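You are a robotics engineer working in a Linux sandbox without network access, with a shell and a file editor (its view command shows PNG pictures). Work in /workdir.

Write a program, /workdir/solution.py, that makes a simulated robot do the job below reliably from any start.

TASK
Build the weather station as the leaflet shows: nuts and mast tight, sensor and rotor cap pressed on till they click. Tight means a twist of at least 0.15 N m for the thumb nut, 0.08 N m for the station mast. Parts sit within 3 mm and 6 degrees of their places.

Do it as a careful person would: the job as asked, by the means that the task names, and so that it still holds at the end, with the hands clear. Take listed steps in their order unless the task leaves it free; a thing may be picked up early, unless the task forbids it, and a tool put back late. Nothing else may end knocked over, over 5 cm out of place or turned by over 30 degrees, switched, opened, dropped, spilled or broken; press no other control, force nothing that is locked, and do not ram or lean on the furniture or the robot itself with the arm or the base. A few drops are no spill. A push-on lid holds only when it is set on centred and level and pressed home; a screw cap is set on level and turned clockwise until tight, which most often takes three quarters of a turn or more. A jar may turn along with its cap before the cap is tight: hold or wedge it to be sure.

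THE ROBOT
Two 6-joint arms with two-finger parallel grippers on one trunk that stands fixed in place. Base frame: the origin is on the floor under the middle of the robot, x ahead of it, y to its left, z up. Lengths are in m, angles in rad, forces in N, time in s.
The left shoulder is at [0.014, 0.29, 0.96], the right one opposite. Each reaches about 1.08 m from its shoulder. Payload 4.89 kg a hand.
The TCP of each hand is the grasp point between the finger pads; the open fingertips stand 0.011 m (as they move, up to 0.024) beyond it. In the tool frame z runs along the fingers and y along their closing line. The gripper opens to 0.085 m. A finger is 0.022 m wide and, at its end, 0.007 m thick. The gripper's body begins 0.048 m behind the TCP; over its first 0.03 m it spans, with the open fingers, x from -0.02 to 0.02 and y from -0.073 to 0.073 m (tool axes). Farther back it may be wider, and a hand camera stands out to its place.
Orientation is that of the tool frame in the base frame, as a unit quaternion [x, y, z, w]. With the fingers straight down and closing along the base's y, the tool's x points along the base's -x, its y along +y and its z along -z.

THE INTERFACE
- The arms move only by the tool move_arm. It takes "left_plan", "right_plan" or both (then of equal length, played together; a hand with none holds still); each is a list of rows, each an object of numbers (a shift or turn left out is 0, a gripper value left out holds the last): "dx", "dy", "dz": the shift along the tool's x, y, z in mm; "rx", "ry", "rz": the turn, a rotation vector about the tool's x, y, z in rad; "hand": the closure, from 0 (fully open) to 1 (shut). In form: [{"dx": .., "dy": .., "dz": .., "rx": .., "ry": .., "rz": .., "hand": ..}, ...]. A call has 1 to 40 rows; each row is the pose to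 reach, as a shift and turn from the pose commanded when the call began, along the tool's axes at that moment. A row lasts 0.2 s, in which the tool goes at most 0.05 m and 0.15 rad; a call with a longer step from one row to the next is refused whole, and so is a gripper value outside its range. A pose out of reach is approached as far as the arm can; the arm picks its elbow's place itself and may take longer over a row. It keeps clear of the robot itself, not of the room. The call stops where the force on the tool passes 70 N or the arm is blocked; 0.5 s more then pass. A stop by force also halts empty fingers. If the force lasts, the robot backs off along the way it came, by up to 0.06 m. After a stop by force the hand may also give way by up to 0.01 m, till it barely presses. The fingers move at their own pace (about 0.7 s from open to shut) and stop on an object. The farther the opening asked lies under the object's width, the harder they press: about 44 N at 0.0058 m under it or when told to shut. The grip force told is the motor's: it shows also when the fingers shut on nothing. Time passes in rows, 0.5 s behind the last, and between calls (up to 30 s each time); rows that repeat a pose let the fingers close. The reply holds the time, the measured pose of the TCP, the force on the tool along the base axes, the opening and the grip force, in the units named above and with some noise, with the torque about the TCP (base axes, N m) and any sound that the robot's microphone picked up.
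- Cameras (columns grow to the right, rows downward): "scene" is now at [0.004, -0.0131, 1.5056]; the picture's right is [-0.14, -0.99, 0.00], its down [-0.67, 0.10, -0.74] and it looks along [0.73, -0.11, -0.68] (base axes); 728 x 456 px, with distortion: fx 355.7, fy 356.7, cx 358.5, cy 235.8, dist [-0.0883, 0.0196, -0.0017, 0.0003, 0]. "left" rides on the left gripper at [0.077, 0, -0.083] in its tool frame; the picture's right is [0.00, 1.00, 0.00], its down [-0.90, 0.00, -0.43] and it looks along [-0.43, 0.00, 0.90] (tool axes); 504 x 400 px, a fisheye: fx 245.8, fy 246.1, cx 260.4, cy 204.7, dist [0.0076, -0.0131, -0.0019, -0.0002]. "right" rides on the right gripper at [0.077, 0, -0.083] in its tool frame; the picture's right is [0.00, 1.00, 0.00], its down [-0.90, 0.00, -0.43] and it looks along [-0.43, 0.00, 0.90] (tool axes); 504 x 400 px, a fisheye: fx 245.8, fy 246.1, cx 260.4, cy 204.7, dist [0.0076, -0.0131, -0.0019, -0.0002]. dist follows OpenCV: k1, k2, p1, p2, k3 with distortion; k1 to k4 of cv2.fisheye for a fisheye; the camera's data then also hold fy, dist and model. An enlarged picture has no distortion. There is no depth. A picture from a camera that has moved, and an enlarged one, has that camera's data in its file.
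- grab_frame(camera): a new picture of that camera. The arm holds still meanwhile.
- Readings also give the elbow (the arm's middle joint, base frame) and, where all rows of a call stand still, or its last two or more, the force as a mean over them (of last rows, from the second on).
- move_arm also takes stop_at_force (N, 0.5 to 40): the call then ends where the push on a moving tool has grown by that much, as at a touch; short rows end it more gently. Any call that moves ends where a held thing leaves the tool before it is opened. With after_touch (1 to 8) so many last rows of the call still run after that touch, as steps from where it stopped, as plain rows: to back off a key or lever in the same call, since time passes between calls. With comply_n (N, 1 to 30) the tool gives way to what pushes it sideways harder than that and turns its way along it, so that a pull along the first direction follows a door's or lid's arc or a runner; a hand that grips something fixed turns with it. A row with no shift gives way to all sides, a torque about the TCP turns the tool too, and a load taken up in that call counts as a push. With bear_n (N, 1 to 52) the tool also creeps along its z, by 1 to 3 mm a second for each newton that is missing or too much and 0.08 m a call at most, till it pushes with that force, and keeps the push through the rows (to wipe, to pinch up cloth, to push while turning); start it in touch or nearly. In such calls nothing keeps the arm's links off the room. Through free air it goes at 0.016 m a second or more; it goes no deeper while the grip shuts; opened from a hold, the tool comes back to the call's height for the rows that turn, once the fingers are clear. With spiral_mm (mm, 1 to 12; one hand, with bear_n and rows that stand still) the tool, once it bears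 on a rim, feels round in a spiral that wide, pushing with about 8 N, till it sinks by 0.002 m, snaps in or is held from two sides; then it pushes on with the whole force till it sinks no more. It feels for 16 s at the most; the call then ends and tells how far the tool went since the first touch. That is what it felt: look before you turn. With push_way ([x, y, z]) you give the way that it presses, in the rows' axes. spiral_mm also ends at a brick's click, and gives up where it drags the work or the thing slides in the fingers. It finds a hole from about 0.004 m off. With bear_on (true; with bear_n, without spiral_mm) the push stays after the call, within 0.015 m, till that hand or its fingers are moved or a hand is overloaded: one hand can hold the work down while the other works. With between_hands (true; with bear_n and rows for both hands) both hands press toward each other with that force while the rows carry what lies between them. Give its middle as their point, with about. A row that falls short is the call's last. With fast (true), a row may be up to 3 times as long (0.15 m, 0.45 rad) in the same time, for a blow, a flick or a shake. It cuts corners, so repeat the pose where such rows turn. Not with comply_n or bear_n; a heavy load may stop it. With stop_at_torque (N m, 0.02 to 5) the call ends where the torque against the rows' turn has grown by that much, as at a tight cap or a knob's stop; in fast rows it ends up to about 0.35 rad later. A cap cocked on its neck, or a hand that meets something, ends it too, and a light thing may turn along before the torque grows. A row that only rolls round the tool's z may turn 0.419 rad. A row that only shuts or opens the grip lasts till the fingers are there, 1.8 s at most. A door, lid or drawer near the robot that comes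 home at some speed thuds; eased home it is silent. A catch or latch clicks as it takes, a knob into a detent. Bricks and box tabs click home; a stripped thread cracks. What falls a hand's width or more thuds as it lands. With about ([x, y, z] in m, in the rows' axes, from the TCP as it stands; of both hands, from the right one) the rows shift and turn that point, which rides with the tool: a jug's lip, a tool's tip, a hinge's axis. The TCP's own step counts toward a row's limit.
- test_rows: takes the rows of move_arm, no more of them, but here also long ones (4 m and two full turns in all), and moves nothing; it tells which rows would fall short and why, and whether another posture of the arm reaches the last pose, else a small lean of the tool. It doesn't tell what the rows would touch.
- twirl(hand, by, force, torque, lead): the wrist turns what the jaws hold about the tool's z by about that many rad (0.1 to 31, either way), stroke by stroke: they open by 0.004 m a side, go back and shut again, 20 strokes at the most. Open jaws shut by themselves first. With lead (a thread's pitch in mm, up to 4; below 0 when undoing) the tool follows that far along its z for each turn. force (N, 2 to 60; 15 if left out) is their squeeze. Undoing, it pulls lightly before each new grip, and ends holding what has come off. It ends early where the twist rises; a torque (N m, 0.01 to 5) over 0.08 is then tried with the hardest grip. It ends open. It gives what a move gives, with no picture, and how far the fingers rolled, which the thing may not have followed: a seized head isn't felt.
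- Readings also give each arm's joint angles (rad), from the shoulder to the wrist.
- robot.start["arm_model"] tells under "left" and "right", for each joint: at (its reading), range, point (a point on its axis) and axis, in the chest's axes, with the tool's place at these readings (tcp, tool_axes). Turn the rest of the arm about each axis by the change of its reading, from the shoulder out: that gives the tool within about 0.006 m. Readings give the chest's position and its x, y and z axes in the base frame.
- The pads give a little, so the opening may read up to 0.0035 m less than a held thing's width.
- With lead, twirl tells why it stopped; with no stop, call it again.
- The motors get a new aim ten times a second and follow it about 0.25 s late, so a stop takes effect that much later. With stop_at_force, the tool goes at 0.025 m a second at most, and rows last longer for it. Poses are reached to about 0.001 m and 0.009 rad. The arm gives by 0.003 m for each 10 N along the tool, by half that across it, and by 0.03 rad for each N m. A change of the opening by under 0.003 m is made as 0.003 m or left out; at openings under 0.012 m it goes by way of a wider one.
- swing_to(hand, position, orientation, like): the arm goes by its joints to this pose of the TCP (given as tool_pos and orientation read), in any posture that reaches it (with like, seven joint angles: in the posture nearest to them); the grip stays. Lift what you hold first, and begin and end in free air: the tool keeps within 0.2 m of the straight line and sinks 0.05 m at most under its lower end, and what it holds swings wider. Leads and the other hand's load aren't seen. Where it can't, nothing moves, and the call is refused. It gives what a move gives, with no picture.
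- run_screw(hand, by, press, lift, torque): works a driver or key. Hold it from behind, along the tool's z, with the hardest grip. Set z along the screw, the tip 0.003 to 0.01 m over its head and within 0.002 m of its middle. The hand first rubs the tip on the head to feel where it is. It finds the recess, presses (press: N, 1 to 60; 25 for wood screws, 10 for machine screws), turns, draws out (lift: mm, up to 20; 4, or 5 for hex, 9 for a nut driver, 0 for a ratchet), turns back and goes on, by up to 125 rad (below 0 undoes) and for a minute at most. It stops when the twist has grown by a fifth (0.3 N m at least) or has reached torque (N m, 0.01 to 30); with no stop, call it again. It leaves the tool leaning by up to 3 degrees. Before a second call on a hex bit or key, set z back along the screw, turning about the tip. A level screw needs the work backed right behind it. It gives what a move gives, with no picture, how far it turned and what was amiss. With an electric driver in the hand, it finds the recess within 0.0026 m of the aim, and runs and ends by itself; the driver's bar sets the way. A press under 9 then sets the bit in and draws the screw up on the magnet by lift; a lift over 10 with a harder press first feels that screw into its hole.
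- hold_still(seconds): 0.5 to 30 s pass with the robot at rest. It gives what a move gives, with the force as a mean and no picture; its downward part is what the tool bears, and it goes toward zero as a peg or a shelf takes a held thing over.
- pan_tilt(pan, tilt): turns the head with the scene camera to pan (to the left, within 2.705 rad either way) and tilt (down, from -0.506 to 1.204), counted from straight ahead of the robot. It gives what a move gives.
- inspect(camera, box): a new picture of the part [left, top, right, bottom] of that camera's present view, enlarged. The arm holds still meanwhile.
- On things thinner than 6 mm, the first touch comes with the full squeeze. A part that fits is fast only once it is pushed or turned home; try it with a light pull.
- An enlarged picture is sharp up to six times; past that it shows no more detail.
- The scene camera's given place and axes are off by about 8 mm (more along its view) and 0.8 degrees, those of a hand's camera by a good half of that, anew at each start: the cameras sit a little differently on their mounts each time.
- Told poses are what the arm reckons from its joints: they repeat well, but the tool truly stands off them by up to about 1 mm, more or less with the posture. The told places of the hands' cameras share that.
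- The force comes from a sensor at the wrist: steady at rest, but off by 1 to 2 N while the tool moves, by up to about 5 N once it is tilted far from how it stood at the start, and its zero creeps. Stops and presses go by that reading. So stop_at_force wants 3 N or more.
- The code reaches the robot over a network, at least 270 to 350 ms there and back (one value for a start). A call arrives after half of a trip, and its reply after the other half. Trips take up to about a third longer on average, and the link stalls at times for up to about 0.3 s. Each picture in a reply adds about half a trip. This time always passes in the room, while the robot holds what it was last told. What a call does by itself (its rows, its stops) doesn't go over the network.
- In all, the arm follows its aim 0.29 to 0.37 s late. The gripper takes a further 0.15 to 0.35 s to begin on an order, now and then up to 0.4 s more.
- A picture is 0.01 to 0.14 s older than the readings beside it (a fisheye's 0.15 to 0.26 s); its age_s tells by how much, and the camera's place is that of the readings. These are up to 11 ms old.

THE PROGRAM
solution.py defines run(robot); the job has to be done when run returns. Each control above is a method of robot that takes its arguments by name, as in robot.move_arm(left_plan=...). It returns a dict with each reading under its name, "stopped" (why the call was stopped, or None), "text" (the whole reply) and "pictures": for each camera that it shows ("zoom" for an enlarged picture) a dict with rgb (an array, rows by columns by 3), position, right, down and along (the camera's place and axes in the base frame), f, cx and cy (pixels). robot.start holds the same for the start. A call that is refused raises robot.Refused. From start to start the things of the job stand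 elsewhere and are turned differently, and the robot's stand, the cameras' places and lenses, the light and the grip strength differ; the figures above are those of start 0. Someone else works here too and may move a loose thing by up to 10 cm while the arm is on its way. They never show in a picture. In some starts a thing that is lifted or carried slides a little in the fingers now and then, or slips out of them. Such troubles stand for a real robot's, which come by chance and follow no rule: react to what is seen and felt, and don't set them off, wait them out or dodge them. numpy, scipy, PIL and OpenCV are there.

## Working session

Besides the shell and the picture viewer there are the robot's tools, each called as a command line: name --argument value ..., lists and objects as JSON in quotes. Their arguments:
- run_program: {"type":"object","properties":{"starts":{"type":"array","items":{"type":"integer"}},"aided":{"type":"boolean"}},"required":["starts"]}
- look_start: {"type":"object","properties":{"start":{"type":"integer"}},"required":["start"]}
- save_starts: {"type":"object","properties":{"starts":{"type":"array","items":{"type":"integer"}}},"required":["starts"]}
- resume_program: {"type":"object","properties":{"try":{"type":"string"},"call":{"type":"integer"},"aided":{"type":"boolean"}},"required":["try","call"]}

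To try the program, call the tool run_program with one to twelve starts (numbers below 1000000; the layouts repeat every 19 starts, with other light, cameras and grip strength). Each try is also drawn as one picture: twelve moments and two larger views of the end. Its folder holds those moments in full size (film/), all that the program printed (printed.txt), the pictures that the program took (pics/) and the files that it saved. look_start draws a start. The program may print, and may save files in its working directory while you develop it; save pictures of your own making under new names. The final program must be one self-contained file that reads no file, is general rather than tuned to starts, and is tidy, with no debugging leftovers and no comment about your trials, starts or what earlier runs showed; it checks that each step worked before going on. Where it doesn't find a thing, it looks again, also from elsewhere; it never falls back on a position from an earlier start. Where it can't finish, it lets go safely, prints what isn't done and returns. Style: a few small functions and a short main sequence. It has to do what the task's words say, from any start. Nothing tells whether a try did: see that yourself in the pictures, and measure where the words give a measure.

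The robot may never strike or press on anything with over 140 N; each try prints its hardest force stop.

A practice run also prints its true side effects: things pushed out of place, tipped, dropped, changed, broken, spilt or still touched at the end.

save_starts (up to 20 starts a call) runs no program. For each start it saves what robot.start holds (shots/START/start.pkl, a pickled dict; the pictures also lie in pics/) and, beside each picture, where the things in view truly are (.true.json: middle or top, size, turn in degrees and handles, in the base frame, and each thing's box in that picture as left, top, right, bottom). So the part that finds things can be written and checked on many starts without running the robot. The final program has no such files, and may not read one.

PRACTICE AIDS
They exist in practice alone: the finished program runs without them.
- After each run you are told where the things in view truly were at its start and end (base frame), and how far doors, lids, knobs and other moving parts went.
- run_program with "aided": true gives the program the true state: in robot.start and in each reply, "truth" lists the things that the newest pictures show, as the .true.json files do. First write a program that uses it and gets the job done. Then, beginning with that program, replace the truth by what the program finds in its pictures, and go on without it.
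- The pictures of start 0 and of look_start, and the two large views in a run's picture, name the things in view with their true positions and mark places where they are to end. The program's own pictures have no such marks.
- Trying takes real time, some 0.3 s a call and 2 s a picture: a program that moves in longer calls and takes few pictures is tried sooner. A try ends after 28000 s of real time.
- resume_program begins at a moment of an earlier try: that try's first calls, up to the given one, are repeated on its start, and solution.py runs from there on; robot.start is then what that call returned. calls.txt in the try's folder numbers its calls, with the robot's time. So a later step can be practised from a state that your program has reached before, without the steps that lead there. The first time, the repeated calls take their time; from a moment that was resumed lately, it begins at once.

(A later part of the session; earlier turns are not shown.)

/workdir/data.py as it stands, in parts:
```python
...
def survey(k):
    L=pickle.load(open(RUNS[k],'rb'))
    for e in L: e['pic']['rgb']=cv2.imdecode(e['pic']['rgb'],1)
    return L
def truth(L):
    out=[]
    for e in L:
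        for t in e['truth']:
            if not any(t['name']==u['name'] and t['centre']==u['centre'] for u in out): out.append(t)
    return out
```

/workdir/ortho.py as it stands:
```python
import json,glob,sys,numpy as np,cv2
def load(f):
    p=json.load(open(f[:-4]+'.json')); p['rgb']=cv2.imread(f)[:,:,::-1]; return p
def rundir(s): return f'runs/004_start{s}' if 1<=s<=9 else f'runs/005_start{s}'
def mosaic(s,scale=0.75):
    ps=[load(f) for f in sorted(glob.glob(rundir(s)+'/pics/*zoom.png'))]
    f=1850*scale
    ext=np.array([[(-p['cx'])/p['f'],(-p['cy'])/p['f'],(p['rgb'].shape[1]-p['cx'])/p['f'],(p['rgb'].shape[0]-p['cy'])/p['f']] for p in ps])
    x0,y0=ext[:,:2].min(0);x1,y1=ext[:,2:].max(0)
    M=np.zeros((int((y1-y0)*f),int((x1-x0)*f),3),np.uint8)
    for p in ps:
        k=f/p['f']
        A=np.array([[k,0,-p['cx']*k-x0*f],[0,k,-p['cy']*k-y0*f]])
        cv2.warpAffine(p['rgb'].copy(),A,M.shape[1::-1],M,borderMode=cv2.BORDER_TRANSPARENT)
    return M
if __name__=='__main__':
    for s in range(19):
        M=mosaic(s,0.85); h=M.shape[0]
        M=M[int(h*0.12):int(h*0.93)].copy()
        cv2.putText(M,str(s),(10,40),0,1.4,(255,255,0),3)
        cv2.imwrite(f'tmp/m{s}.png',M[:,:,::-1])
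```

```bash
cd /workdir && cat core0.py && cat explib.py && cat exp.py && cat data.py
```

```text
import numpy as np, cv2, json, time
from scipy.spatial.transform import Rotation as Rot
UP=np.array([0,0,1.])
def unit(v): return v/np.linalg.norm(v,axis=-1,keepdims=True)
def pose(p=(0,0,0),rv=(0,0,0)):
    T=np.eye(4); T[:3,:3]=Rot.from_rotvec(rv).as_matrix(); T[:3,3]=p; return T
inv=np.linalg.inv
def down(p,yaw=0,tilt=0):
    """tool at p; yaw 0: camera toward robot; tilt>0: tool points away from the camera's side"""
    return pose(p,(0,0,yaw))@pose(rv=(0,np.pi-tilt,0))
def wrap(a): return (a+np.pi)%(2*np.pi)-np.pi
def ik(side,T):
    s=1 if side=='left' else -1
    z=T[...,:3,2]; W=T[...,:3,3]-0.242*z-np.array([0.06,0.42*s,0.96])
    d=np.hypot(W[...,0],W[...,1]); phi=np.arctan2(W[...,1],W[...,0])+s*np.arcsin(0.134/d)
    r=np.stack([np.cos(phi),np.sin(phi),0*phi],-1); n=np.cross(UP,r)
    u=unit(np.cross(z,n)); P=W-0.1*u; a,h=(P*r).sum(-1),P[...,2]
    c=(a*a+h*h-0.425**2-0.392**2)/(2*0.425*0.392)
    el=np.arccos(np.where(abs(c)<1,c,np.nan)); sh=np.arctan2(h,a)+np.arctan2(0.392*np.sin(el),0.425+0.392*np.cos(el))
    return np.stack([phi,sh,el,np.arctan2(u[...,2],(u*r).sum(-1)),np.arcsin((z*n).sum(-1)),np.arctan2(-(u*T[...,:3,1]).sum(-1),-(u*T[...,:3,0]).sum(-1))],-1)
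def fk(side,q):
    s=1 if side=='left' else -1
    phi,sh,el,pitch,swing,roll=q
    T=pose([0.06,0.42*s,0.96],(0,0,phi))@pose([0.425*np.cos(sh)+0.392*np.cos(sh-el),-0.134*s,0.425*np.sin(sh)+0.392*np.sin(sh-el)],(0,-pitch,0))
    return T@pose([0.1,0,0],(swing,0,0))@pose(rv=(0,np.pi,0))@pose([0,0,0.242],(0,0,-roll))
class Arm:
    def __init__(s,robot,side):
        s.robot,s.side=robot,side; s.read(robot.start); s.fish=robot.start['pictures'].get(side)
    def read(s,r):
        s.r=r; k=s.side+'_'
        s.T=pose(r[k+'tool_pos'],Rot.from_quat(r[k+'orientation']).as_rotvec()); s.width=r[k+'width']; s.force=np.array(r[k+'ft_force']); s.torque=np.array(r[k+'wrist_torque']); return r
    def rows(s,poses,hand=None,**kw):
        rows=[]
        for T in poses:
            D=inv(s.T)@T; rv=Rot.from_matrix(D[:3,:3]).as_rotvec()
            row=dict(zip(('dx','dy','dz','rx','ry','rz'),map(float,[*D[:3,3]*1000,*rv])))
            if hand is not None: row['hand']=hand
            rows.append(row)
        return s.read(s.robot.move_arm(**{s.side+'_plan':rows},**kw))
    def line(s,T,step=0.04,hand=None,**kw):
        D=inv(s.T)@T; rv=Rot.from_matrix(D[:3,:3]).as_rotvec()
        n=int(max(np.linalg.norm(D[:3,3])/step,np.linalg.norm(rv)/0.14))+1
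        return s.rows([s.T@pose(D[:3,3]*k/n,rv*k/n) for k in range(1,n+1)],hand,**kw)
    def go(s,T,hand=None):
        q0,q1=ik(s.side,s.T),ik(s.side,T)
        assert np.isfinite(q1).all(),'reach'
        n=int(max(np.linalg.norm(T[:3,3]-s.T[:3,3])/0.04,abs(q1-q0)[[0,3,4,5]].sum()/0.13))+1
        P=[fk(s.side,q0+(q1-q0)*k/n) for k in range(1,n+1)]
        for k,F in enumerate(P): F[:3,3]=s.T[:3,3]+(T[:3,3]-s.T[:3,3])*(k+1)/n
        for k in range(0,n,20): r=s.rows(P[k:k+20],hand)
        return r
    def grip(s,w,n=1): return s.rows([s.T]*n,float(np.clip(1-w/0.085,0,1)))
    def zoom(s,X,rad):
        C=s.T@MOUNT; d=(inv(C)@np.r_[X,1])[:3]
        th=np.arctan2(np.hypot(d[0],d[1]),d[2]); uv=np.array([260.4,204.7])+246*th*unit(d[:2]); h=max(246*rad/np.linalg.norm(d),33)
        box=[int(max(0,uv[0]-1.26*h)),int(max(0,uv[1]-h)),int(min(504,uv[0]+1.26*h)),int(min(400,uv[1]+h))]
        return s.robot.inspect(camera=s.side,box=box)['pictures']['zoom']
MOUNT=pose([0.077,0,-0.083],(0,-0.4435,0))@pose(rv=(0,0,np.pi/2))
D=np.radians
def obj(x,y,z,yaw=0): return pose(np.array([x,y,z])/1000,(0,0,D(yaw)))
def lift(T,h): return pose([0,0,h])@T
def ok(side,T):
    q=ik(side,T); return np.isfinite(q).all() and abs(q[5])<2.9
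def exact(A,T):
    for k in range(2): A.line(T)
def pick(A,T,w,hi=0.08):
    A.go(lift(A.T,max(0,0.93-A.T[2,3]))) if A.T[2,3]<0.92 else None
    H=T.copy(); H[2,3]=max(0.93,T[2,3]+0.03); H[:3,3]+=unit(np.r_[-T[:2,3]+[0.06,0.42*(1 if A.side=='left' else -1)],0])*0.04
    A.go(H,hand=1-w/0.085); A.go(lift(T,0.03)); exact(A,lift(T,0.02)); r=A.line(T,step=0.005,stop_at_force=6)
    if r['stopped']: print('pick stop',r['stopped'],A.T[:3,3]-T[:3,3])
    A.grip(0); print('held',A.width,A.force,np.round((A.T[:3,3]-T[:3,3])*1000,1)); A.line(lift(T,hi),step=0.02)
def put(A,T,over,w,force=6,open_=True):
    H=A.T.copy(); H[2,3]=max(T[2,3]+over+0.03,0.93); A.line(H)
    A.go(lift(T,over+0.03)); exact(A,lift(T,over+0.004))
    r=A.line(lift(T,-0.003),step=0.004,stop_at_force=force); print('put',np.round((A.T[:3,3]-T[:3,3])*1000,1),A.force,sound(r))
    if open_: A.grip(w); A.line(lift(A.T,over+0.02),step=0.02)
    return r
def sound(r): return [l for l in r['text'].split('\n') if 'sound' in l.lower() or 'click' in l.lower()]
def both(A,O1,O2,z,yaws=(0,180)):
    for y in yaws:
        for y2 in (0,180):
            a=O1@down([0,0,z],D(y)); b=O2@down([0,0,z],D(y+y2))
            if ok(A.side,a) and ok(A.side,b) and abs(ik(A.side,a)[5])<1.9 and abs(ik(A.side,b)[5])<1.9: return a,b
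    raise Exception('no grasp')
FOOT=obj(876.6,-193,740,4.2)
def on(x,z,yaw=0): return FOOT@obj(x,0,z,yaw)
def scene(robot,X,h=0.09):
    p=SC; d=np.array(X)-p['position']; u=np.array([d@p['right'],d@p['down']])/(d@p['along']); u=u*(1-0.0883*u@u)*p['f']+[p['cx'],p['cy']]; k=h*p['f']/np.linalg.norm(d)
    robot.inspect(camera='scene',box=[int(u[0]-1.6*k),int(u[1]-k),int(u[0]+1.6*k),int(u[1]+k)])
import pickle
SC={'position': [0.0039, -0.007, 1.5041], 'right': [-0.0782, -0.9969, 0.0], 'down': [-0.6854, 0.0538, -0.7262], 'along': [0.724, -0.0568, -0.6875], 'f': 330.0, 'cx': 358.5, 'cy': 235.8}
def held(A): A.zoom((A.T@[0,0,0.02,1])[:3],0.045)
class Logged:
    def __init__(s,robot): s.r=robot; s.start=robot.start; s.Refused=robot.Refused; s.n=0
    def __getattr__(s,k):
        def f(**kw):
            r=getattr(s.r,k)(**kw); s.n+=1
            extra=[l for l in r['text'].split('\n') if not l.startswith(('t:','left_','right_','chest','head','left joints','right joints'))]
            if k!='inspect' and (extra or VERB): print(f"[{s.n} {k}] w={r.get('left_width')},{r.get('right_width')}",' | '.join(extra).replace('the force on the tool changed by as much as was asked; the commanded pose now lies on the row\'s line, as far along as the tool got','force')[:500])
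            return r
        return f
VERB=False
def put2(A,O,G,top,w,off=(0,0)):
    # G: tool in the part's frame; top: height of the rod tips; descend until a touch
    T=pose([off[0]/1000,off[1]/1000,0])@O@G; over=top-O[2,3]
    H=A.T.copy(); H[2,3]=T[2,3]+over+0.02; A.line(H)
    A.go(lift(T,over+0.02)); exact(A,lift(T,over+0.004))
    r=A.line(lift(T,-0.008),step=0.004,stop_at_force=6); print('put',np.round((A.T[:3,3]-T[:3,3])*1000,1),A.force,A.width)
    if A.T[2,3]-T[2,3]>0.008:
        held(A)
        r=A.rows([A.T]*3,bear_n=8,spiral_mm=4); print(np.round((A.T[:3,3]-T[:3,3])*1000,1),A.force)
        U=A.T.copy(); U[2,3]=T[2,3]-0.008; r=A.line(U,step=0.004,stop_at_force=8); print('put',np.round((A.T[:3,3]-T[:3,3])*1000,1),A.force,A.width)
    A.grip(w); A.line(lift(A.T,over+0.02),step=0.02)
    return A.T[2,3]-over-0.02-T[2,3]
import pickle
def aim(X,dist,yaw,tilt,beta=0.2):
    T=down([0,0,0],yaw,tilt); ray=T[:3,:3]@[-np.sin(beta),0,np.cos(beta)]
    T[:3,3]=np.array(X)-dist*ray-T[:3,:3]@MOUNT[:3,3]; return T
def zoom(A,X,half):
    d=(inv(A.T@MOUNT)@np.r_[X,1])[:3]; a=unit(np.cross([0,1,0],d)); b=unit(np.cross(d,a))
    P=np.array([d+half*(i*a+j*b) for i in(-1,0,1) for j in(-1,0,1)])
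    r=np.hypot(P[:,0],P[:,1])[:,None]+1e-9; uv=np.array([260.4,204.7])+246*np.arctan2(r,P[:,2:])*P[:,:2]/r
    box=np.clip(np.r_[uv.min(0),uv.max(0)],0,[504,400,504,400]).round().astype(int).tolist()
    r=A.robot.inspect(camera=A.side,box=box); p=r['pictures']['zoom']
    p['rgb']=cv2.imencode('.png',p['rgb'])[1]
    return dict(pic=p,truth=r.get('truth'),box=box,T=A.T.copy(),side=A.side,X=X,half=half,w=A.width)
def run(robot):
    L,R=Arm(robot,'left'),Arm(robot,'right'); log=[]
    def look(A,X,dist,half,name,yaw=None,t0=-0.2,beta=0.2):
        base=np.array([0.06,0.42*(1 if A.side=='left' else -1)])
        y=np.arctan2(X[1]-base[1],X[0]-base[0])*0.3 if yaw is None else yaw
        for tilt in np.arange(t0,t0+0.8,0.1):
            T=aim(X,dist,y,tilt,beta); q=ik(A.side,T@pose([0,0,0])); q2=ik(A.side,lift(T,0.02))
            if np.isfinite(q2).all() and q2[2]>0.3 and abs(q[5])<2.9 and T[0,3]<0.95 and T[2,3]>0.915:
                A.go(T); log.append(dict(zoom(A,X,half),name=name)); return
    for A,O,wide,ys in((R,L,(-0.5,-0.15),(-0.2,-0.46,-0.72)),(L,R,(0.2,),(0.32,0.06))):
        O.go(down([0.5,0.5*(1 if O is L else -1),1.1]))
        for y in wide: look(A,[0.85,y,0.74],0.56,0.27,'wide',t0=-0.1,beta=0.1)
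        for k,y in enumerate(ys):
            for x in (0.70,0.96)[::1 if k%2 else -1]: look(A,[x,y,0.74],0.42,0.16,'tile')
        th=[t for e in log for t in e['truth'] if ('foot' if A is R else 'louvre') in t['name']]
        X=min(th,key=lambda t:t['centre'][0]-t['centre'][1])['centre']
        for yaw in(-2.2,-0.9,0.9,2.2): look(A,X,0.30,0.085,'cal',yaw,t0=0,beta=0.3)
        A.go(down([0.6,0.3*(1 if A is L else -1),1.1]))
    pickle.dump(log,open('log.pkl','wb'))
import pickle,glob,cv2,numpy as np
RUNS=sorted(glob.glob('/workdir/runs/01[678]_start*/log.pkl'),key=lambda f:int(f.split('start')[1].split('/')[0])%19)
def survey(k):
    L=pickle.load(open(RUNS[k],'rb'))
    for e in L: e['pic']['rgb']=cv2.imdecode(e['pic']['rgb'],1)
    return L
def truth(L):
    out=[]
    for e in L:
        for t in e['truth']:
            if not any(t['name']==u['name'] and t['centre']==u['centre'] for u in out): out.append(t)
    return out
```

```bash
cd /workdir && cat eng.py && cat models.py && cat shapefit.py && cat calib0.py
```

```text
import numpy as np, cv2, json, glob
from scipy.spatial import ConvexHull
from scipy.optimize import least_squares
from scipy.spatial.transform import Rotation as Rot
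exec(open('/workdir/core0.py').read().split('class Arm')[0])
def apply(T,P): return P@T[:3,:3].T+T[:3,3]
def ring(r,z,x=0,y=0,n=32):
    a=(np.arange(n)+.5)*2*np.pi/n
    return np.c_[x+r*np.cos(a),y+r*np.sin(a),np.full(n,z)]
def lathe(*rz,x=0,y=0,n=32): return np.vstack([ring(r,z,x,y,n) for r,z in rz])
def slab(lx,ly,r,z):
    P=ring(r,z,n=16); return P+np.sign(P)*[lx/2-r,ly/2-r,0]
def box(xs,ys,zs): return np.array([(x,y,z) for x in xs for y in ys for z in zs],float)
def dome(r,h,z,n=7): return [(r*np.cos(a),z+h*np.sin(a)) for a in np.linspace(0,1.45,n)]
class Shape:
    def __init__(s,solids,marks=(),step=1.0):
        s.solids=[np.asarray(v)/1000 for v in solids]; s.planes=[]; E=[]
        for k,V in enumerate(s.solids):
            H=ConvexHull(V); s.planes.append(np.unique(H.equations.round(6),axis=0)); N=H.equations[:,:3]
            for f,(tri,nb) in enumerate(zip(H.simplices,H.neighbors)):
                E+=[(V[tri[j-1]],V[tri[j-2]],N[f],N[g],k) for j,g in enumerate(nb) if g>f and N[f]@N[g]<0.9999]
        for L in marks:
            L=L/1000; n=unit(np.cross(L[1]-L[0],L[2]-L[1]))
            E+=[(a,b,n,-n*0,-1) for a,b in zip(L,np.roll(L,1,0))]
        A,B,N1,N2,K=map(np.array,zip(*E)); ln=np.linalg.norm(B-A,axis=1); n=np.ceil(ln/step*1000).astype(int)
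        i=np.repeat(np.arange(len(n)),n); t=np.concatenate([(np.arange(m)+.5)/m for m in n])
        s.P=A[i]+(B-A)[i]*t[:,None]; s.D=unit(B-A)[i]; s.N1,s.N2,s.K=N1[i],N2[i],K[i]; s.W=(ln/n)[i]*1000/step
        s.crease=(s.N1*s.N2).sum(1)<0.87
    def hides(s,P,eye):
        out=np.zeros(len(P),bool)
        for Q in s.planes:
            a,b=P@Q[:,:3].T+Q[:,3]+5e-5,Q[:,:3]@eye+Q[:,3]
            t=a/(a-b+1e-12)
            enter=np.where((a>0),np.where(b<0,t,9),0).max(1); leave=np.where((b>0)&(a<=0),t,1).min(1)
            out|=enter<leave
        return out
    def seen(s,eye):
        v=eye-s.P; f1,f2=(v*s.N1).sum(1)>0,(v*s.N2).sum(1)>0
        i=np.flatnonzero((f1!=f2)|(f1&s.crease))
        return i[~s.hides(s.P[i],eye)]
class View:
    def __init__(s,p,E=np.eye(4)):
        s.told=np.eye(4); s.told[:3]=np.array([p['right'],p['down'],p['along'],p['position']]).T
        s.C=s.told@E; s.f,s.c=p['f'],np.array([p['cx'],p['cy']]); s.rgb=p['rgb']
        s.img=cv2.GaussianBlur(np.sqrt(s.rgb.astype(np.float32)+8),(0,0),1.0)
    def project(s,X,C=None):
        Y=apply(inv(s.C if C is None else C),X); return s.c+s.f*Y[...,:2]/Y[...,2:]
    def ray(s,uv): return unit(np.r_[(np.array(uv)-s.c)/s.f,1]@s.C[:3,:3].T)
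def edges(view,shape,T,reach,others=()):
    eye=view.C[:3,3]; i=shape.seen(apply(inv(T),eye)); X=apply(T,shape.P[i])
    for sh,U in others:
        k=~sh.hides(apply(inv(U),X),apply(inv(U),eye)); i,X=i[k],X[k]
    uv=view.project(X); t=view.project(X+shape.D[i]@T[:3,:3].T*1e-4)-uv; n=unit(t)[:,::-1]*[1,-1]
    k=(abs(uv-251.5)<245).all(1); i,uv,n,t=i[k],uv[k],n[k],t[k]
    off=np.arange(-reach-2,reach+3.); g=0
    for a in(-1,0,1):
        Q=(uv[:,None]+n[:,None]*off[:,None]+a*1.2*unit(t)[:,None]).astype(np.float32)
        g=g+cv2.remap(view.img,Q[...,0],Q[...,1],cv2.INTER_LINEAR,borderMode=cv2.BORDER_REPLICATE)/3
    g=np.linalg.norm(g[:,2:]-g[:,:-2],axis=2)
    mid=g[:,1:-1]; peak=(mid>=g[:,:-2])&(mid>=g[:,2:]); val=np.where(peak,np.minimum(mid,1.0)**.5*np.exp(-.5*(off[2:-2]/reach*1.5)**2),0)*(mid>0.12)
    j=val.argmax(1); r=np.arange(len(j)); a,b,c=g[r,j],g[r,j+1],g[r,j+2]
    d=off[2:-2][j]+np.clip(0.5*(a-c)/(a-2*b+c-1e-9),-.5,.5)
    w=shape.W[i]*np.linalg.norm(t,axis=1)/np.linalg.norm(t,axis=1).max()
    return i,uv+n*d[:,None],n,w*np.clip(b/0.6,0,1)*(val.max(1)>0),d,w
def draw(view,shape,T,others=(),sc=1):
    im=cv2.resize(view.rgb,None,fx=sc,fy=sc); i=shape.seen(apply(inv(T),view.C[:3,3]))
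    for u in (view.project(apply(T,shape.P[i]))+.5)*sc-.5: cv2.circle(im,tuple(np.round(u*16).astype(int)),9,(0,255,0),-1,cv2.LINE_AA,4)
    return im
from eng import *
def plate(d,top):
    return np.vstack([slab(d['L'],d['W'],d['r'],0),slab(d['L'],d['W'],d['r'],d['h']),slab(d['L2'],d['W2'],d['r2'],d['H'])])
M={}
M['foot']=(dict(bh=12.,dl=110.,dw=40.,dz=50.,dt=4.,rr=3.,rx=35.,rz=125.,pr=3.,pz=60.),lambda d:Shape([box((-80,80),(-60,60),(0,d['bh'])),box((-d['dl']/2,d['dl']/2),(-d['dw']/2,d['dw']/2),(d['dz']-d['dt'],d['dz'])),lathe((d['pr'],d['dz']),(d['pr'],d['pz']),n=16)]+[lathe((d['rr'],d['dz']),(d['rr'],d['rz']-2),(d['rr']-1.5,d['rz']),x=x*d['rx'],n=16) for x in(-1,1)],step=2))
M['louvre']=(dict(L=120.,W=54.,r=8.,h=8.,L2=108.,W2=42.,r2=3.,H=14.,hr=3.5,hx=35.,cr=12.),lambda d:Shape([plate(d,0)],[ring(d['hr'],d['H'],x*d['hx'],n=16) for x in(-1,1)]+[ring(d['cr'],d['H'])],step=2))
M['roof']=(dict(L=120.,W=54.,r=8.,h=8.,L2=108.,W2=42.,r2=3.,H=14.,hr=3.5,hx=35.,sr=4.,sz=26.),lambda d:Shape([plate(d,0),lathe((d['sr'],d['H']),(d['sr'],d['sz']),n=16)],[ring(d['hr'],d['H'],x*d['hx'],n=16) for x in(-1,1)],step=2))
def tube(d): return Shape([lathe((d['r'],0),(d['r'],d['h']-d['c']),(d['r']-d['c'],d['h']))],[ring(d['hr'],d['h'],n=24)])
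M['spacer']=(dict(r=7.5,h=16.,c=.6,hr=3.4),tube)
M['collar']=(dict(r=8.75,h=18.,c=.8,hr=3.2),tube)
M['nut']=(dict(r=12.,h=10.,c=.8,hr=3.2),tube)
M['hub']=(dict(r=25.,h=16.,hr=3.2,sx=13.5,sw=3.3),lambda d:Shape([lathe((d['r'],0),(d['r'],d['h']),n=48)],[ring(d['hr'],d['h'],n=16)]+[ring(d['sw']*2**.5,d['h'],d['sx'],n=4)@pose(rv=(0,0,k*2*np.pi/3))[:3,:3] for k in range(3)]))
M['cap']=(dict(r=12.,h=10.,dh=6.),lambda d:Shape([lathe((d['r'],0),*dome(d['r'],d['dh'],d['h']))],[ring(d['r']+.05,d['h'])]))
M['mast']=(dict(r=9.,h=45.,sr=3.,sz=115.),lambda d:Shape([lathe((d['r'],0),(d['r'],d['h'])),lathe((d['sr'],d['h']),(d['sr'],d['sz']-1.5),(d['sr']-1.5,d['sz']),n=16)],step=1.5))
M['sensor']=(dict(r=8.,g=12.,h=23.,r2=6.5,H=34.,c=1.,c2=1.5,hr=3.2),lambda d:Shape([lathe((d['r']-d['c'],0),(d['r'],d['c']),(d['r'],d['g']-d['c']),(d['r']-d['c'],d['g'])),lathe((d['r']-d['c'],d['g']),(d['r'],d['g']+d['c']),(d['r'],d['h']-d['c2']),(d['r']-d['c2'],d['h'])),lathe((d['r2'],d['h']),(d['r2'],d['H']-d['c']),(d['r2']-d['c'],d['H']))],[ring(d['hr'],0,n=16)[::-1]]))
X2Z=np.array([[0,0,1],[0,1,0],[-1,0,0.]]).T
def alongx(P,z): return P[:,[2,0,1]]+[0,0,z]
M['vane']=(dict(r=9.5,h=16.,hr=3.3,az=8.,ar=2.8,n0=28.,n1=48.,nr=5.,t0=-32.,t1=-62.,t2=-80.,tz=28.,tb=1.,tw=1.),lambda d:Shape([lathe((d['r'],0),(d['r'],d['h'])),alongx(lathe((d['ar'],d['t0']-4),(d['ar'],d['n0']),n=12),d['az']),alongx(lathe((d['nr'],d['n0']),(1,d['n1']),n=16),d['az']),np.array([(x,y,z) for y in(-d['tw'],d['tw']) for x,z in((d['t0'],d['az']-2),(d['t0'],d['az']+2),(d['t1'],d['tz']),(d['t2'],d['tz']),(d['t2'],d['tb']),(d['t1'],d['tb']))])],[ring(d['hr'],d['h'],n=16)],step=1.5))
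# cup: origin on the peg's axis at the block's underside, +x to the bowl, bowl open to +y
def bowl(P,d): return P[:,[1,2,0]]*[1,-1,1]+[d['bx'],d['by'],d['bz']]
M['cup']=(dict(pw=3.,pl=11.,b0=-3.5,b1=11.,bw=6.,bh=7.,aw=3.,a0=.2,a1=6.8,bx=43.,by=3.,bz=3.5,R=15.,Ri=13.5),lambda d:Shape([box((-d['pw'],d['pw']),(-d['pw'],d['pw']),(-d['pl'],0)),box((d['b0'],d['b1']),(-d['bw'],d['bw']),(0,d['bh'])),box((d['b1'],d['bx']-d['R']+.7),(-d['aw'],d['aw']),(d['a0'],d['a1'])),bowl(lathe(*dome(d['R'],d['R'],0,9)),d)],[bowl(ring(d['Ri'],0),d)]))
from calib0 import *
from scipy.spatial import cKDTree
E0=np.load('tmp/E0.npy')
def resid(views,sh,T,obs,E=None):
    r=[]
    for V,(uv,n,w) in zip(views,obs):
        C=V.C if E is None else V.C@E
        i=sh.seen(apply(inv(T),C[:3,3])); X=apply(T,sh.P[i]); p=V.project(X,C); m=unit(V.project(X+sh.D[i]@T[:3,:3].T*1e-4,C)-p)[:,::-1]*[1,-1]
        f=lambda n:np.c_[n[:,0]**2-n[:,1]**2,2*n[:,0]*n[:,1]]*6
        j=cKDTree(np.c_[p,f(m)]).query(np.c_[uv,f(n)])[1]
        r.append(((p[j]-uv)*m[j]).sum(1)*np.sign((m[j]*n).sum(1))*np.sqrt(w))
    return np.concatenate(r)
def run(name,views,T,free,dof,d=None,reaches=(12,8,6,4,3,3),cal=False,sd=3.):
    d=dict(d or M[name][0]); mk=M[name][1]; E=np.eye(4)
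    for reach in reaches:
        sh=mk(d); obs=[edges(V,sh,T,reach)[1:4] for V in views]
        def f(x):
            dd=dict(d); 
            for k,v in zip(free,x): dd[k]+=v
            y=np.zeros(6); y[dof]=x[len(free):len(free)+len(dof)]
            TT=pose(y[:3]/1000)@T; TT[:3,:3]=pose(rv=y[3:]/30)[:3,:3]@T[:3,:3]
            EE=pose(x[-6:-3]/1000,x[-3:]/200) if cal else None
            return dd,TT,EE
        def res(x):
            dd,TT,EE=f(x); return resid(views,sh if not x[:len(free)].any() else mk(dd),TT,obs,EE)
        n=len(free)+len(dof)+6*cal; r0=res(np.zeros(n)); J=np.array([(res(np.eye(n)[k]*.05)-r0)/.05 for k in range(n)]).T; J=np.clip(J,-15,15); x=np.zeros(n)
        for it in range(8):
            w=1/(1+((r0+J@x)/(reach/5))**2); x=-np.linalg.solve(J.T@(w[:,None]*J)+np.eye(n)*sd,J.T@(w*r0))
        d,T,EE=f(x)
        if cal:
            E=E@EE
            for V in views: V.C=V.C@EE
    print(name,{k:round(float(v),2) for k,v in d.items()},np.round(T[:3,3]*1000,1),np.round(Rot.from_matrix(T[:3,:3]).as_euler('ZYX',degrees=True),1),'med res',np.round(np.median(abs(r0)),2))
    sh=mk(d)
    return d,T,[draw(V,sh,T) for V in views],E
def sheet(ims,f,cols=4):
    ims=ims+[ims[0]*0]*(-len(ims)%cols); cv2.imwrite(f,np.vstack([np.hstack(ims[k:k+cols]) for k in range(0,len(ims),cols)])[:,:,::-1])
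def P(x,y,z,yaw=0,pitch=0,roll=0):
    T=pose(np.array([x,y,z])/1000); T[:3,:3]=Rot.from_euler('ZYX',[yaw,pitch,roll],degrees=True).as_matrix(); return T
if __name__=='__main__':
    vs=lambda n,E=E0:[View(p,E) for p in pics[n]]
    ims=[]
    M['foot'][0].update(rx=37.5,dz=48,pz=57,dl=110)
    for n in('louvre','roof'): M[n][0].update(hx=37.5)
    d,T,im,E=run('foot',vs('foot'),P(876.6,-193,740,4.2),list(M['foot'][0]),[0,1,5]); ims+=im
    d,T,im,E=run('louvre',vs('louvre'),P(715.8,-93.8,740,-63.3),list(M['louvre'][0]),[0,1,5]); ims+=im[:2]
    d,T,im,E=run('roof',vs('roof'),P(905.8,-67.6,740,163.7),list(M['roof'][0]),[0,1,5]); ims+=im[:2]
    for n,T in(('spacer',P(801.6,-102.3,740)),('collar',P(638.3,-511.3,740)),('cap',P(945.5,-304,740)),('mast',P(859.5,-530,748)),('hub',P(785.1,-629.1,740,20))):
        if n=='mast': M[n][0].update(h=51,sz=120)
        d,T,im,E=run(n,vs(n),T,list(M[n][0]),[0,1,5] if n=='hub' else[0,1],reaches=(20,12,8,6,4,3,3)); ims+=im[1:2]
    d,T,im,E=run('vane',vs('vane')[:1]*2+vs('vane')[1:],P(981,-418,740,120),list(M['vane'][0]),[0,1,5]); ims+=im[1:]
    sheet(ims,'tmp/a.png')
from models import *
from ortho import load
import pickle,sys
log=json.load(open('runs/006_start0/log.json')); Z=sorted(glob.glob('runs/006_start0/pics/*zoom.png'))
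pics={}
for l,f in zip(log,Z): pics.setdefault(l['name'],[]).append(load(f))
def tri(name,obs,E=np.eye(4)):
    # obs: (index in name's pics, x, y in montage tile coords at 0.95 scale)
    A=np.zeros((3,3));b=np.zeros(3)
    for k,u,v in obs:
        V=View(pics[name][k],E); d=V.ray((u/0.9484,v/0.9484)); Q=np.eye(3)-np.outer(d,d); A+=Q;b+=Q@V.C[:3,3]
    return np.linalg.solve(A,b)
if __name__=='__main__':
    tracks=[('foot',[(0,233,233),(1,714-478,231),(2,1188-956,231),(3,1667-1434,231)]),
    ('roof',[(0,315,651-478),(1,809-478,709-478),(2,1196-956,620-478)]),('roof',[(0,156,757-478),(1,604-478,705-478),(2,1178-956,775-478)]),
    ('louvre',[(0,1759-1434,670-478),(1,302,1249-956),(2,718-478,1126-956)]),('louvre',[(0,1578-1434,752-478),(1,151,1126-956),(2,699-478,1247-956)]),
    ('collar',[(0,695-478,719-478),(1,1170-956,741-478)]),('hub',[(0,1654-1434,703-478),(1,218,1203-956)]),('spacer',[(0,1177-956,1191-956),(1,1654-1434,1202-956)]),
    ('cup',[(0,289,201),(1,771-478,244),(2,1182-956,283),(3,1659-1434,194),(4,158,698-478)]),
    ('mast',[(0,720-478,1303-956),(1,1178-956,1302-956),(2,1690-1434,1294-956)])]
    def res(x):
        E=pose(x[:3],x[3:]); r=[]
        for n,o in tracks:
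            X=tri(n,o,E)
            for k,u,v in o: V=View(pics[n][k],E); r+=list((V.project(X)-np.array([u,v])/0.9484)/V.f*200)
        return np.r_[r,x[:3]/0.004*.2,x[3:]/.007*.2]
    s=least_squares(res,np.zeros(6),x_scale=.001,diff_step=None,loss='soft_l1',f_scale=.3); print(s.x,np.round(s.fun,1)); E=pose(s.x[:3],s.x[3:]); np.save('tmp/E0.npy',E)
    for n,o in tracks: print(n,np.round(tri(n,o,E)*1000,1))
    print('deck corners',[np.round(tri('foot',o,E)*1000,1) for o in ([(0,197,154),(1,636-478,232),(2,1268-956,222)],[(0,196,154),(1,772-478,172),(2,1111-956,229)])])
    print('rod tips',[np.round(tri('foot',o,E)*1000,1) for o in ([(0,238,340),(1,652-478,308),(2,1253-956,301),(3,1646-1434,342)],[(0,228,221),(1,777-478,257),(2,1120-956,265),(3,1696-1434,305)])])
    print('mast shoulder',np.round(tri('mast',[(0,720-478,1182-956),(1,1181-956,1186-956),(2,1686-1434,1179-956)],E)*1000,1))
    print('vane',np.round(tri('vane',[(0,1218-956,222),(1,1698-1434,239)],E)*1000,1),np.round(tri('vane',[(0,1332-956,156),(1,1816-1434,227)],E)*1000,1))
    print('cap',np.round(tri('cap',[(0,189,265),(1,638-478,235)],E)*1000,1))
    print('cup pegend',np.round(tri('cup',[(0,88,203),(1,576-478,157),(2,1253-956,118),(3,1598-1434,291)],E)*1000,1))
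    print('nut',np.round(tri('nut',[(0,238,730-478),(1,757-478,728-478)])*1000,1))
    print('sensor',np.round(tri('sensor',[(0,1310-956,673-478),(1,1703-1434,656-478)])*1000,1),np.round(tri('sensor',[(0,1110-956,725-478),(2,180,1148-956)])*1000,1))
```

```bash
cd /workdir && cat col.py mont.py && ls runs tmp && python -c "
from data import *
L=survey(0)
for e in L: print(e['name'],e['side'],np.round(e['X'],2),e['pic']['f'],e['pic']['rgb'].shape,[k for k in e['pic']])
for t in truth(L): print(t)
ims=[e['pic']['rgb'][:,:,::-1] for e in L if e['name']!='cal']
ims=ims+[ims[0]*0]*(-len(ims)%4)
cv2.imwrite('tmp/a.png',np.vstack([np.hstack(ims[k:k+4]) for k in range(0,len(ims),4)]))
"
```

```text
from data import *
from eng import View
import collections
try:
    import matplotlib; print('mpl')
except Exception as e: print(e)
S=collections.defaultdict(list)
for k in range(19):
    L=survey(k); T=truth(L); line=''
    for side in('right','left'):
        E=[e for e in L if e['side']==side and e['name']=='tile']
        med=np.array([np.median(e['pic']['rgb'][150:400,100:400].reshape(-1,3),0) for e in E]); ref=np.median(med,0)
        line+=f' {side} {ref} '
        for e in E:
            V=View(e['pic']); im=cv2.GaussianBlur(V.rgb.astype(np.float32),(0,0),1.2); lg=np.log((im+4)/(ref+4))
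            f=np.dstack([lg[...,0]-lg[...,1],lg[...,2]-lg[...,1],lg[...,1]])
            S['table'].append(f[200:400:16,100:400:16].reshape(-1,3))
            for t in T:
                c=np.array(t['centre']); c[2]=t['foot_top_z'][1]
                if 'foot' in t['name']: a=np.radians(t['yaw']); c=c+0.045*np.array([-np.sin(a),np.cos(a),0]); c[2]=.754
                if 'louvre' in t['name'] or 'roof' in t['name']: a=np.radians(t['yaw']); c=c+0.022*np.array([np.cos(a),np.sin(a),0]); c[2]=.754
                if 'cup' in t['name']: a=np.radians(t['yaw']); c=c+0.015*np.array([np.cos(a),np.sin(a),0]); c[2]=.754
                if 'vane' in t['name']: a=np.radians(t['yaw']); c=c+0.014*np.array([np.cos(a),np.sin(a),0]); c[2]-=.01
                u,v=V.project(c).astype(int)
                if 15<u<490 and 15<v<490:
                    w=f[v-9:v+10,u-9:u+10].reshape(-1,3); d=np.hypot(w[:,0],w[:,1]); S[t['name']].append(w[d>=np.quantile(d,.7)][::12])
    print(k,line)
im=np.full((900,1800,3),255,np.uint8)
cols={'table':(40,80,140),'station foot':(0,140,0),'shield louvre':(255,0,255),'shield roof':(255,100,0),'shield spacer':(130,130,130),'wind vane':(0,90,255),'spindle collar':(0,150,150),'rotor hub':(0,0,0),'wind cup':(0,220,255),'air sensor':(0,0,255)}
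for n,v in S.items():
    v=np.vstack(v); print(n,len(v),np.round(np.quantile(v,[.05,.5,.95],axis=0).T,2).tolist())
    for a,b,l in v[::1+len(v)//2500]:
        cv2.circle(im,(int(450+a*400),int(330-b*330)),2,cols[n],-1); cv2.circle(im,(int(1400+(b-a)*300),int(450-l*280)),2,cols[n],-1)
cv2.imwrite('tmp/a.png',im)
import sys
from PIL import Image
out=sys.argv[1]; cols=int(sys.argv[2]); sc=float(sys.argv[3]); fs=sys.argv[4:]
ims=[Image.open(f).convert('RGB') for f in fs]
ims=[i.resize((int(i.width*sc),int(i.height*sc)),Image.LANCZOS) for i in ims]
w=max(i.width for i in ims);h=max(i.height for i in ims)
rows=(len(ims)+cols-1)//cols
M=Image.new('RGB',(w*cols,h*rows))
for k,i in enumerate(ims): M.paste(i,((k%cols)*w,(k//cols)*h))
M.save(out)
runs:
002_start0
003_start0
004_start1
004_start2
004_start3
004_start4
004_start5
004_start6
004_start7
004_start8
004_start9
005_start0
005_start10
005_start11
005_start12
005_start13
005_start14
005_start15
005_start16
005_start17
005_start18
006_start0
007_start0
008_start0
009_start0
010_start19
010_start38
011_start19
012_start19
013_start19
014_start19
015_start19
016_start21
017_start20
017_start22
017_start23
017_start24
017_start25
017_start26
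017_start27
017_start28
017_start29
017_start30
017_start31
017_start32
018_start33
018_start34
018_start35
018_start36
018_start37
018_start57

tmp:
E0.npy
a.png
b.png
c.png
m0.png
m1.png
m10.png
m11.png
m12.png
m13.png
m14.png
m15.png
m16.png
m17.png
m18.png
m2.png
m3.png
m4.png
m5.png
m6.png
m7.png
m8.png
m9.png
s0.png
s1.png
wide right [ 0.85 -0.5   0.74] 385.0 (504, 504, 3) ['position', 'right', 'down', 'along', 'f', 'cx', 'cy', 'age_s', 'rgb']
wide right [ 0.85 -0.15  0.74] 383.5 (504, 504, 3) ['position', 'right', 'down', 'along', 'f', 'cx', 'cy', 'age_s', 'rgb']
tile right [ 0.96 -0.2   0.74] 565.3 (504, 504, 3) ['position', 'right', 'down', 'along', 'f', 'cx', 'cy', 'age_s', 'rgb']
tile right [ 0.7  -0.2   0.74] 565.3 (504, 504, 3) ['position', 'right', 'down', 'along', 'f', 'cx', 'cy', 'age_s', 'rgb']
tile right [ 0.7  -0.46  0.74] 570.1 (504, 504, 3) ['position', 'right', 'down', 'along', 'f', 'cx', 'cy', 'age_s', 'rgb']
tile right [ 0.96 -0.46  0.74] 570.1 (504, 504, 3) ['position', 'right', 'down', 'along', 'f', 'cx', 'cy', 'age_s', 'rgb']
tile right [ 0.96 -0.72  0.74] 563.9 (504, 504, 3) ['position', 'right', 'down', 'along', 'f', 'cx', 'cy', 'age_s', 'rgb']
tile right [ 0.7  -0.72  0.74] 563.9 (504, 504, 3) ['position', 'right', 'down', 'along', 'f', 'cx', 'cy', 'age_s', 'rgb']
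cal right [ 0.88 -0.19  0.8 ] 834.1 (504, 504, 3) ['position', 'right', 'down', 'along', 'f', 'cx', 'cy', 'age_s', 'rgb']
cal right [ 0.88 -0.19  0.8 ] 834.1 (504, 504, 3) ['position', 'right', 'down', 'along', 'f', 'cx', 'cy', 'age_s', 'rgb']
cal right [ 0.88 -0.19  0.8 ] 833.4 (504, 504, 3) ['position', 'right', 'down', 'along', 'f', 'cx', 'cy', 'age_s', 'rgb']
cal right [ 0.88 -0.19  0.8 ] 835.6 (504, 504, 3) ['position', 'right', 'down', 'along', 'f', 'cx', 'cy', 'age_s', 'rgb']
wide left [0.85 0.2  0.74] 385.0 (504, 504, 3) ['position', 'right', 'down', 'along', 'f', 'cx', 'cy', 'age_s', 'rgb']
tile left [0.96 0.32 0.74] 562.6 (504, 504, 3) ['position', 'right', 'down', 'along', 'f', 'cx', 'cy', 'age_s', 'rgb']
tile left [0.7  0.32 0.74] 569.1 (504, 504, 3) ['position', 'right', 'down', 'along', 'f', 'cx', 'cy', 'age_s', 'rgb']
tile left [0.7  0.06 0.74] 567.7 (504, 504, 3) ['position', 'right', 'down', 'along', 'f', 'cx', 'cy', 'age_s', 'rgb']
tile left [0.96 0.06 0.74] 570.1 (504, 504, 3) ['position', 'right', 'down', 'along', 'f', 'cx', 'cy', 'age_s', 'rgb']
cal left [0.79 0.08 0.75] 829.0 (504, 504, 3) ['position', 'right', 'down', 'along', 'f', 'cx', 'cy', 'age_s', 'rgb']
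cal left [0.79 0.08 0.75] 834.1 (504, 504, 3) ['position', 'right', 'down', 'along', 'f', 'cx', 'cy', 'age_s', 'rgb']
cal left [0.79 0.08 0.75] 833.4 (504, 504, 3) ['position', 'right', 'down', 'along', 'f', 'cx', 'cy', 'age_s', 'rgb']
cal left [0.79 0.08 0.75] 834.1 (504, 504, 3) ['position', 'right', 'down', 'along', 'f', 'cx', 'cy', 'age_s', 'rgb']
{'name': 'station foot', 'centre': [0.877, -0.193, 0.802], 'size': [0.16, 0.12, 0.125], 'yaw': 4.0, 'tilt': 0, 'foot_top_z': [0.74, 0.865]}
{'name': 'shield louvre', 'centre': [0.716, -0.094, 0.747], 'size': [0.12, 0.054, 0.014], 'yaw': -63.0, 'tilt': 0, 'foot_top_z': [0.74, 0.754]}
{'name': 'shield louvre', 'centre': [0.786, 0.075, 0.747], 'size': [0.12, 0.054, 0.014], 'yaw': -165.0, 'tilt': 0, 'foot_top_z': [0.74, 0.754]}
{'name': 'shield roof', 'centre': [0.906, -0.068, 0.753], 'size': [0.12, 0.054, 0.026], 'yaw': 163.0, 'tilt': 0, 'foot_top_z': [0.74, 0.766]}
{'name': 'shield spacer', 'centre': [0.654, 0.22, 0.748], 'size': [0.015, 0.015, 0.016], 'yaw': -5.0, 'tilt': 0, 'foot_top_z': [0.74, 0.756]}
{'name': 'shield spacer', 'centre': [0.674, 0.137, 0.748], 'size': [0.015, 0.015, 0.016], 'yaw': -108.0, 'tilt': 0, 'foot_top_z': [0.74, 0.756]}
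{'name': 'shield spacer', 'centre': [0.695, 0.072, 0.748], 'size': [0.015, 0.015, 0.016], 'yaw': 75.0, 'tilt': 0, 'foot_top_z': [0.74, 0.756]}
{'name': 'shield spacer', 'centre': [0.96, 0.329, 0.748], 'size': [0.015, 0.015, 0.016], 'yaw': -37.0, 'tilt': 0, 'foot_top_z': [0.74, 0.756]}
{'name': 'shield spacer', 'centre': [0.801, -0.103, 0.748], 'size': [0.015, 0.015, 0.016], 'yaw': 88.0, 'tilt': 0, 'foot_top_z': [0.74, 0.756]}
{'name': 'shield spacer', 'centre': [0.913, 0.021, 0.748], 'size': [0.015, 0.015, 0.016], 'yaw': -134.0, 'tilt': 0, 'foot_top_z': [0.74, 0.756]}
{'name': 'wind vane', 'centre': [0.988, -0.43, 0.754], 'size': [0.128, 0.019, 0.028], 'yaw': 120.0, 'tilt': 0, 'foot_top_z': [0.74, 0.768]}
{'name': 'spindle collar', 'centre': [0.638, -0.512, 0.749], 'size': [0.018, 0.017, 0.018], 'yaw': 122.0, 'tilt': 0, 'foot_top_z': [0.74, 0.758]}
{'name': 'rotor hub', 'centre': [0.785, -0.629, 0.748], 'size': [0.05, 0.05, 0.016], 'yaw': 140.0, 'tilt': 0, 'foot_top_z': [0.74, 0.756]}
{'name': 'wind cup', 'centre': [0.657, -0.436, 0.748], 'size': [0.063, 0.02, 0.033], 'yaw': 53.0, 'tilt': 76, 'foot_top_z': [0.729, 0.766]}
{'name': 'wind cup', 'centre': [0.757, -0.432, 0.756], 'size': [0.063, 0.02, 0.033], 'yaw': 144.0, 'tilt': 76, 'foot_top_z': [0.737, 0.774]}
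{'name': 'wind cup', 'centre': [0.651, -0.268, 0.747], 'size': [0.063, 0.02, 0.033], 'yaw': 112.0, 'tilt': 90, 'foot_top_z': [0.732, 0.763]}
```

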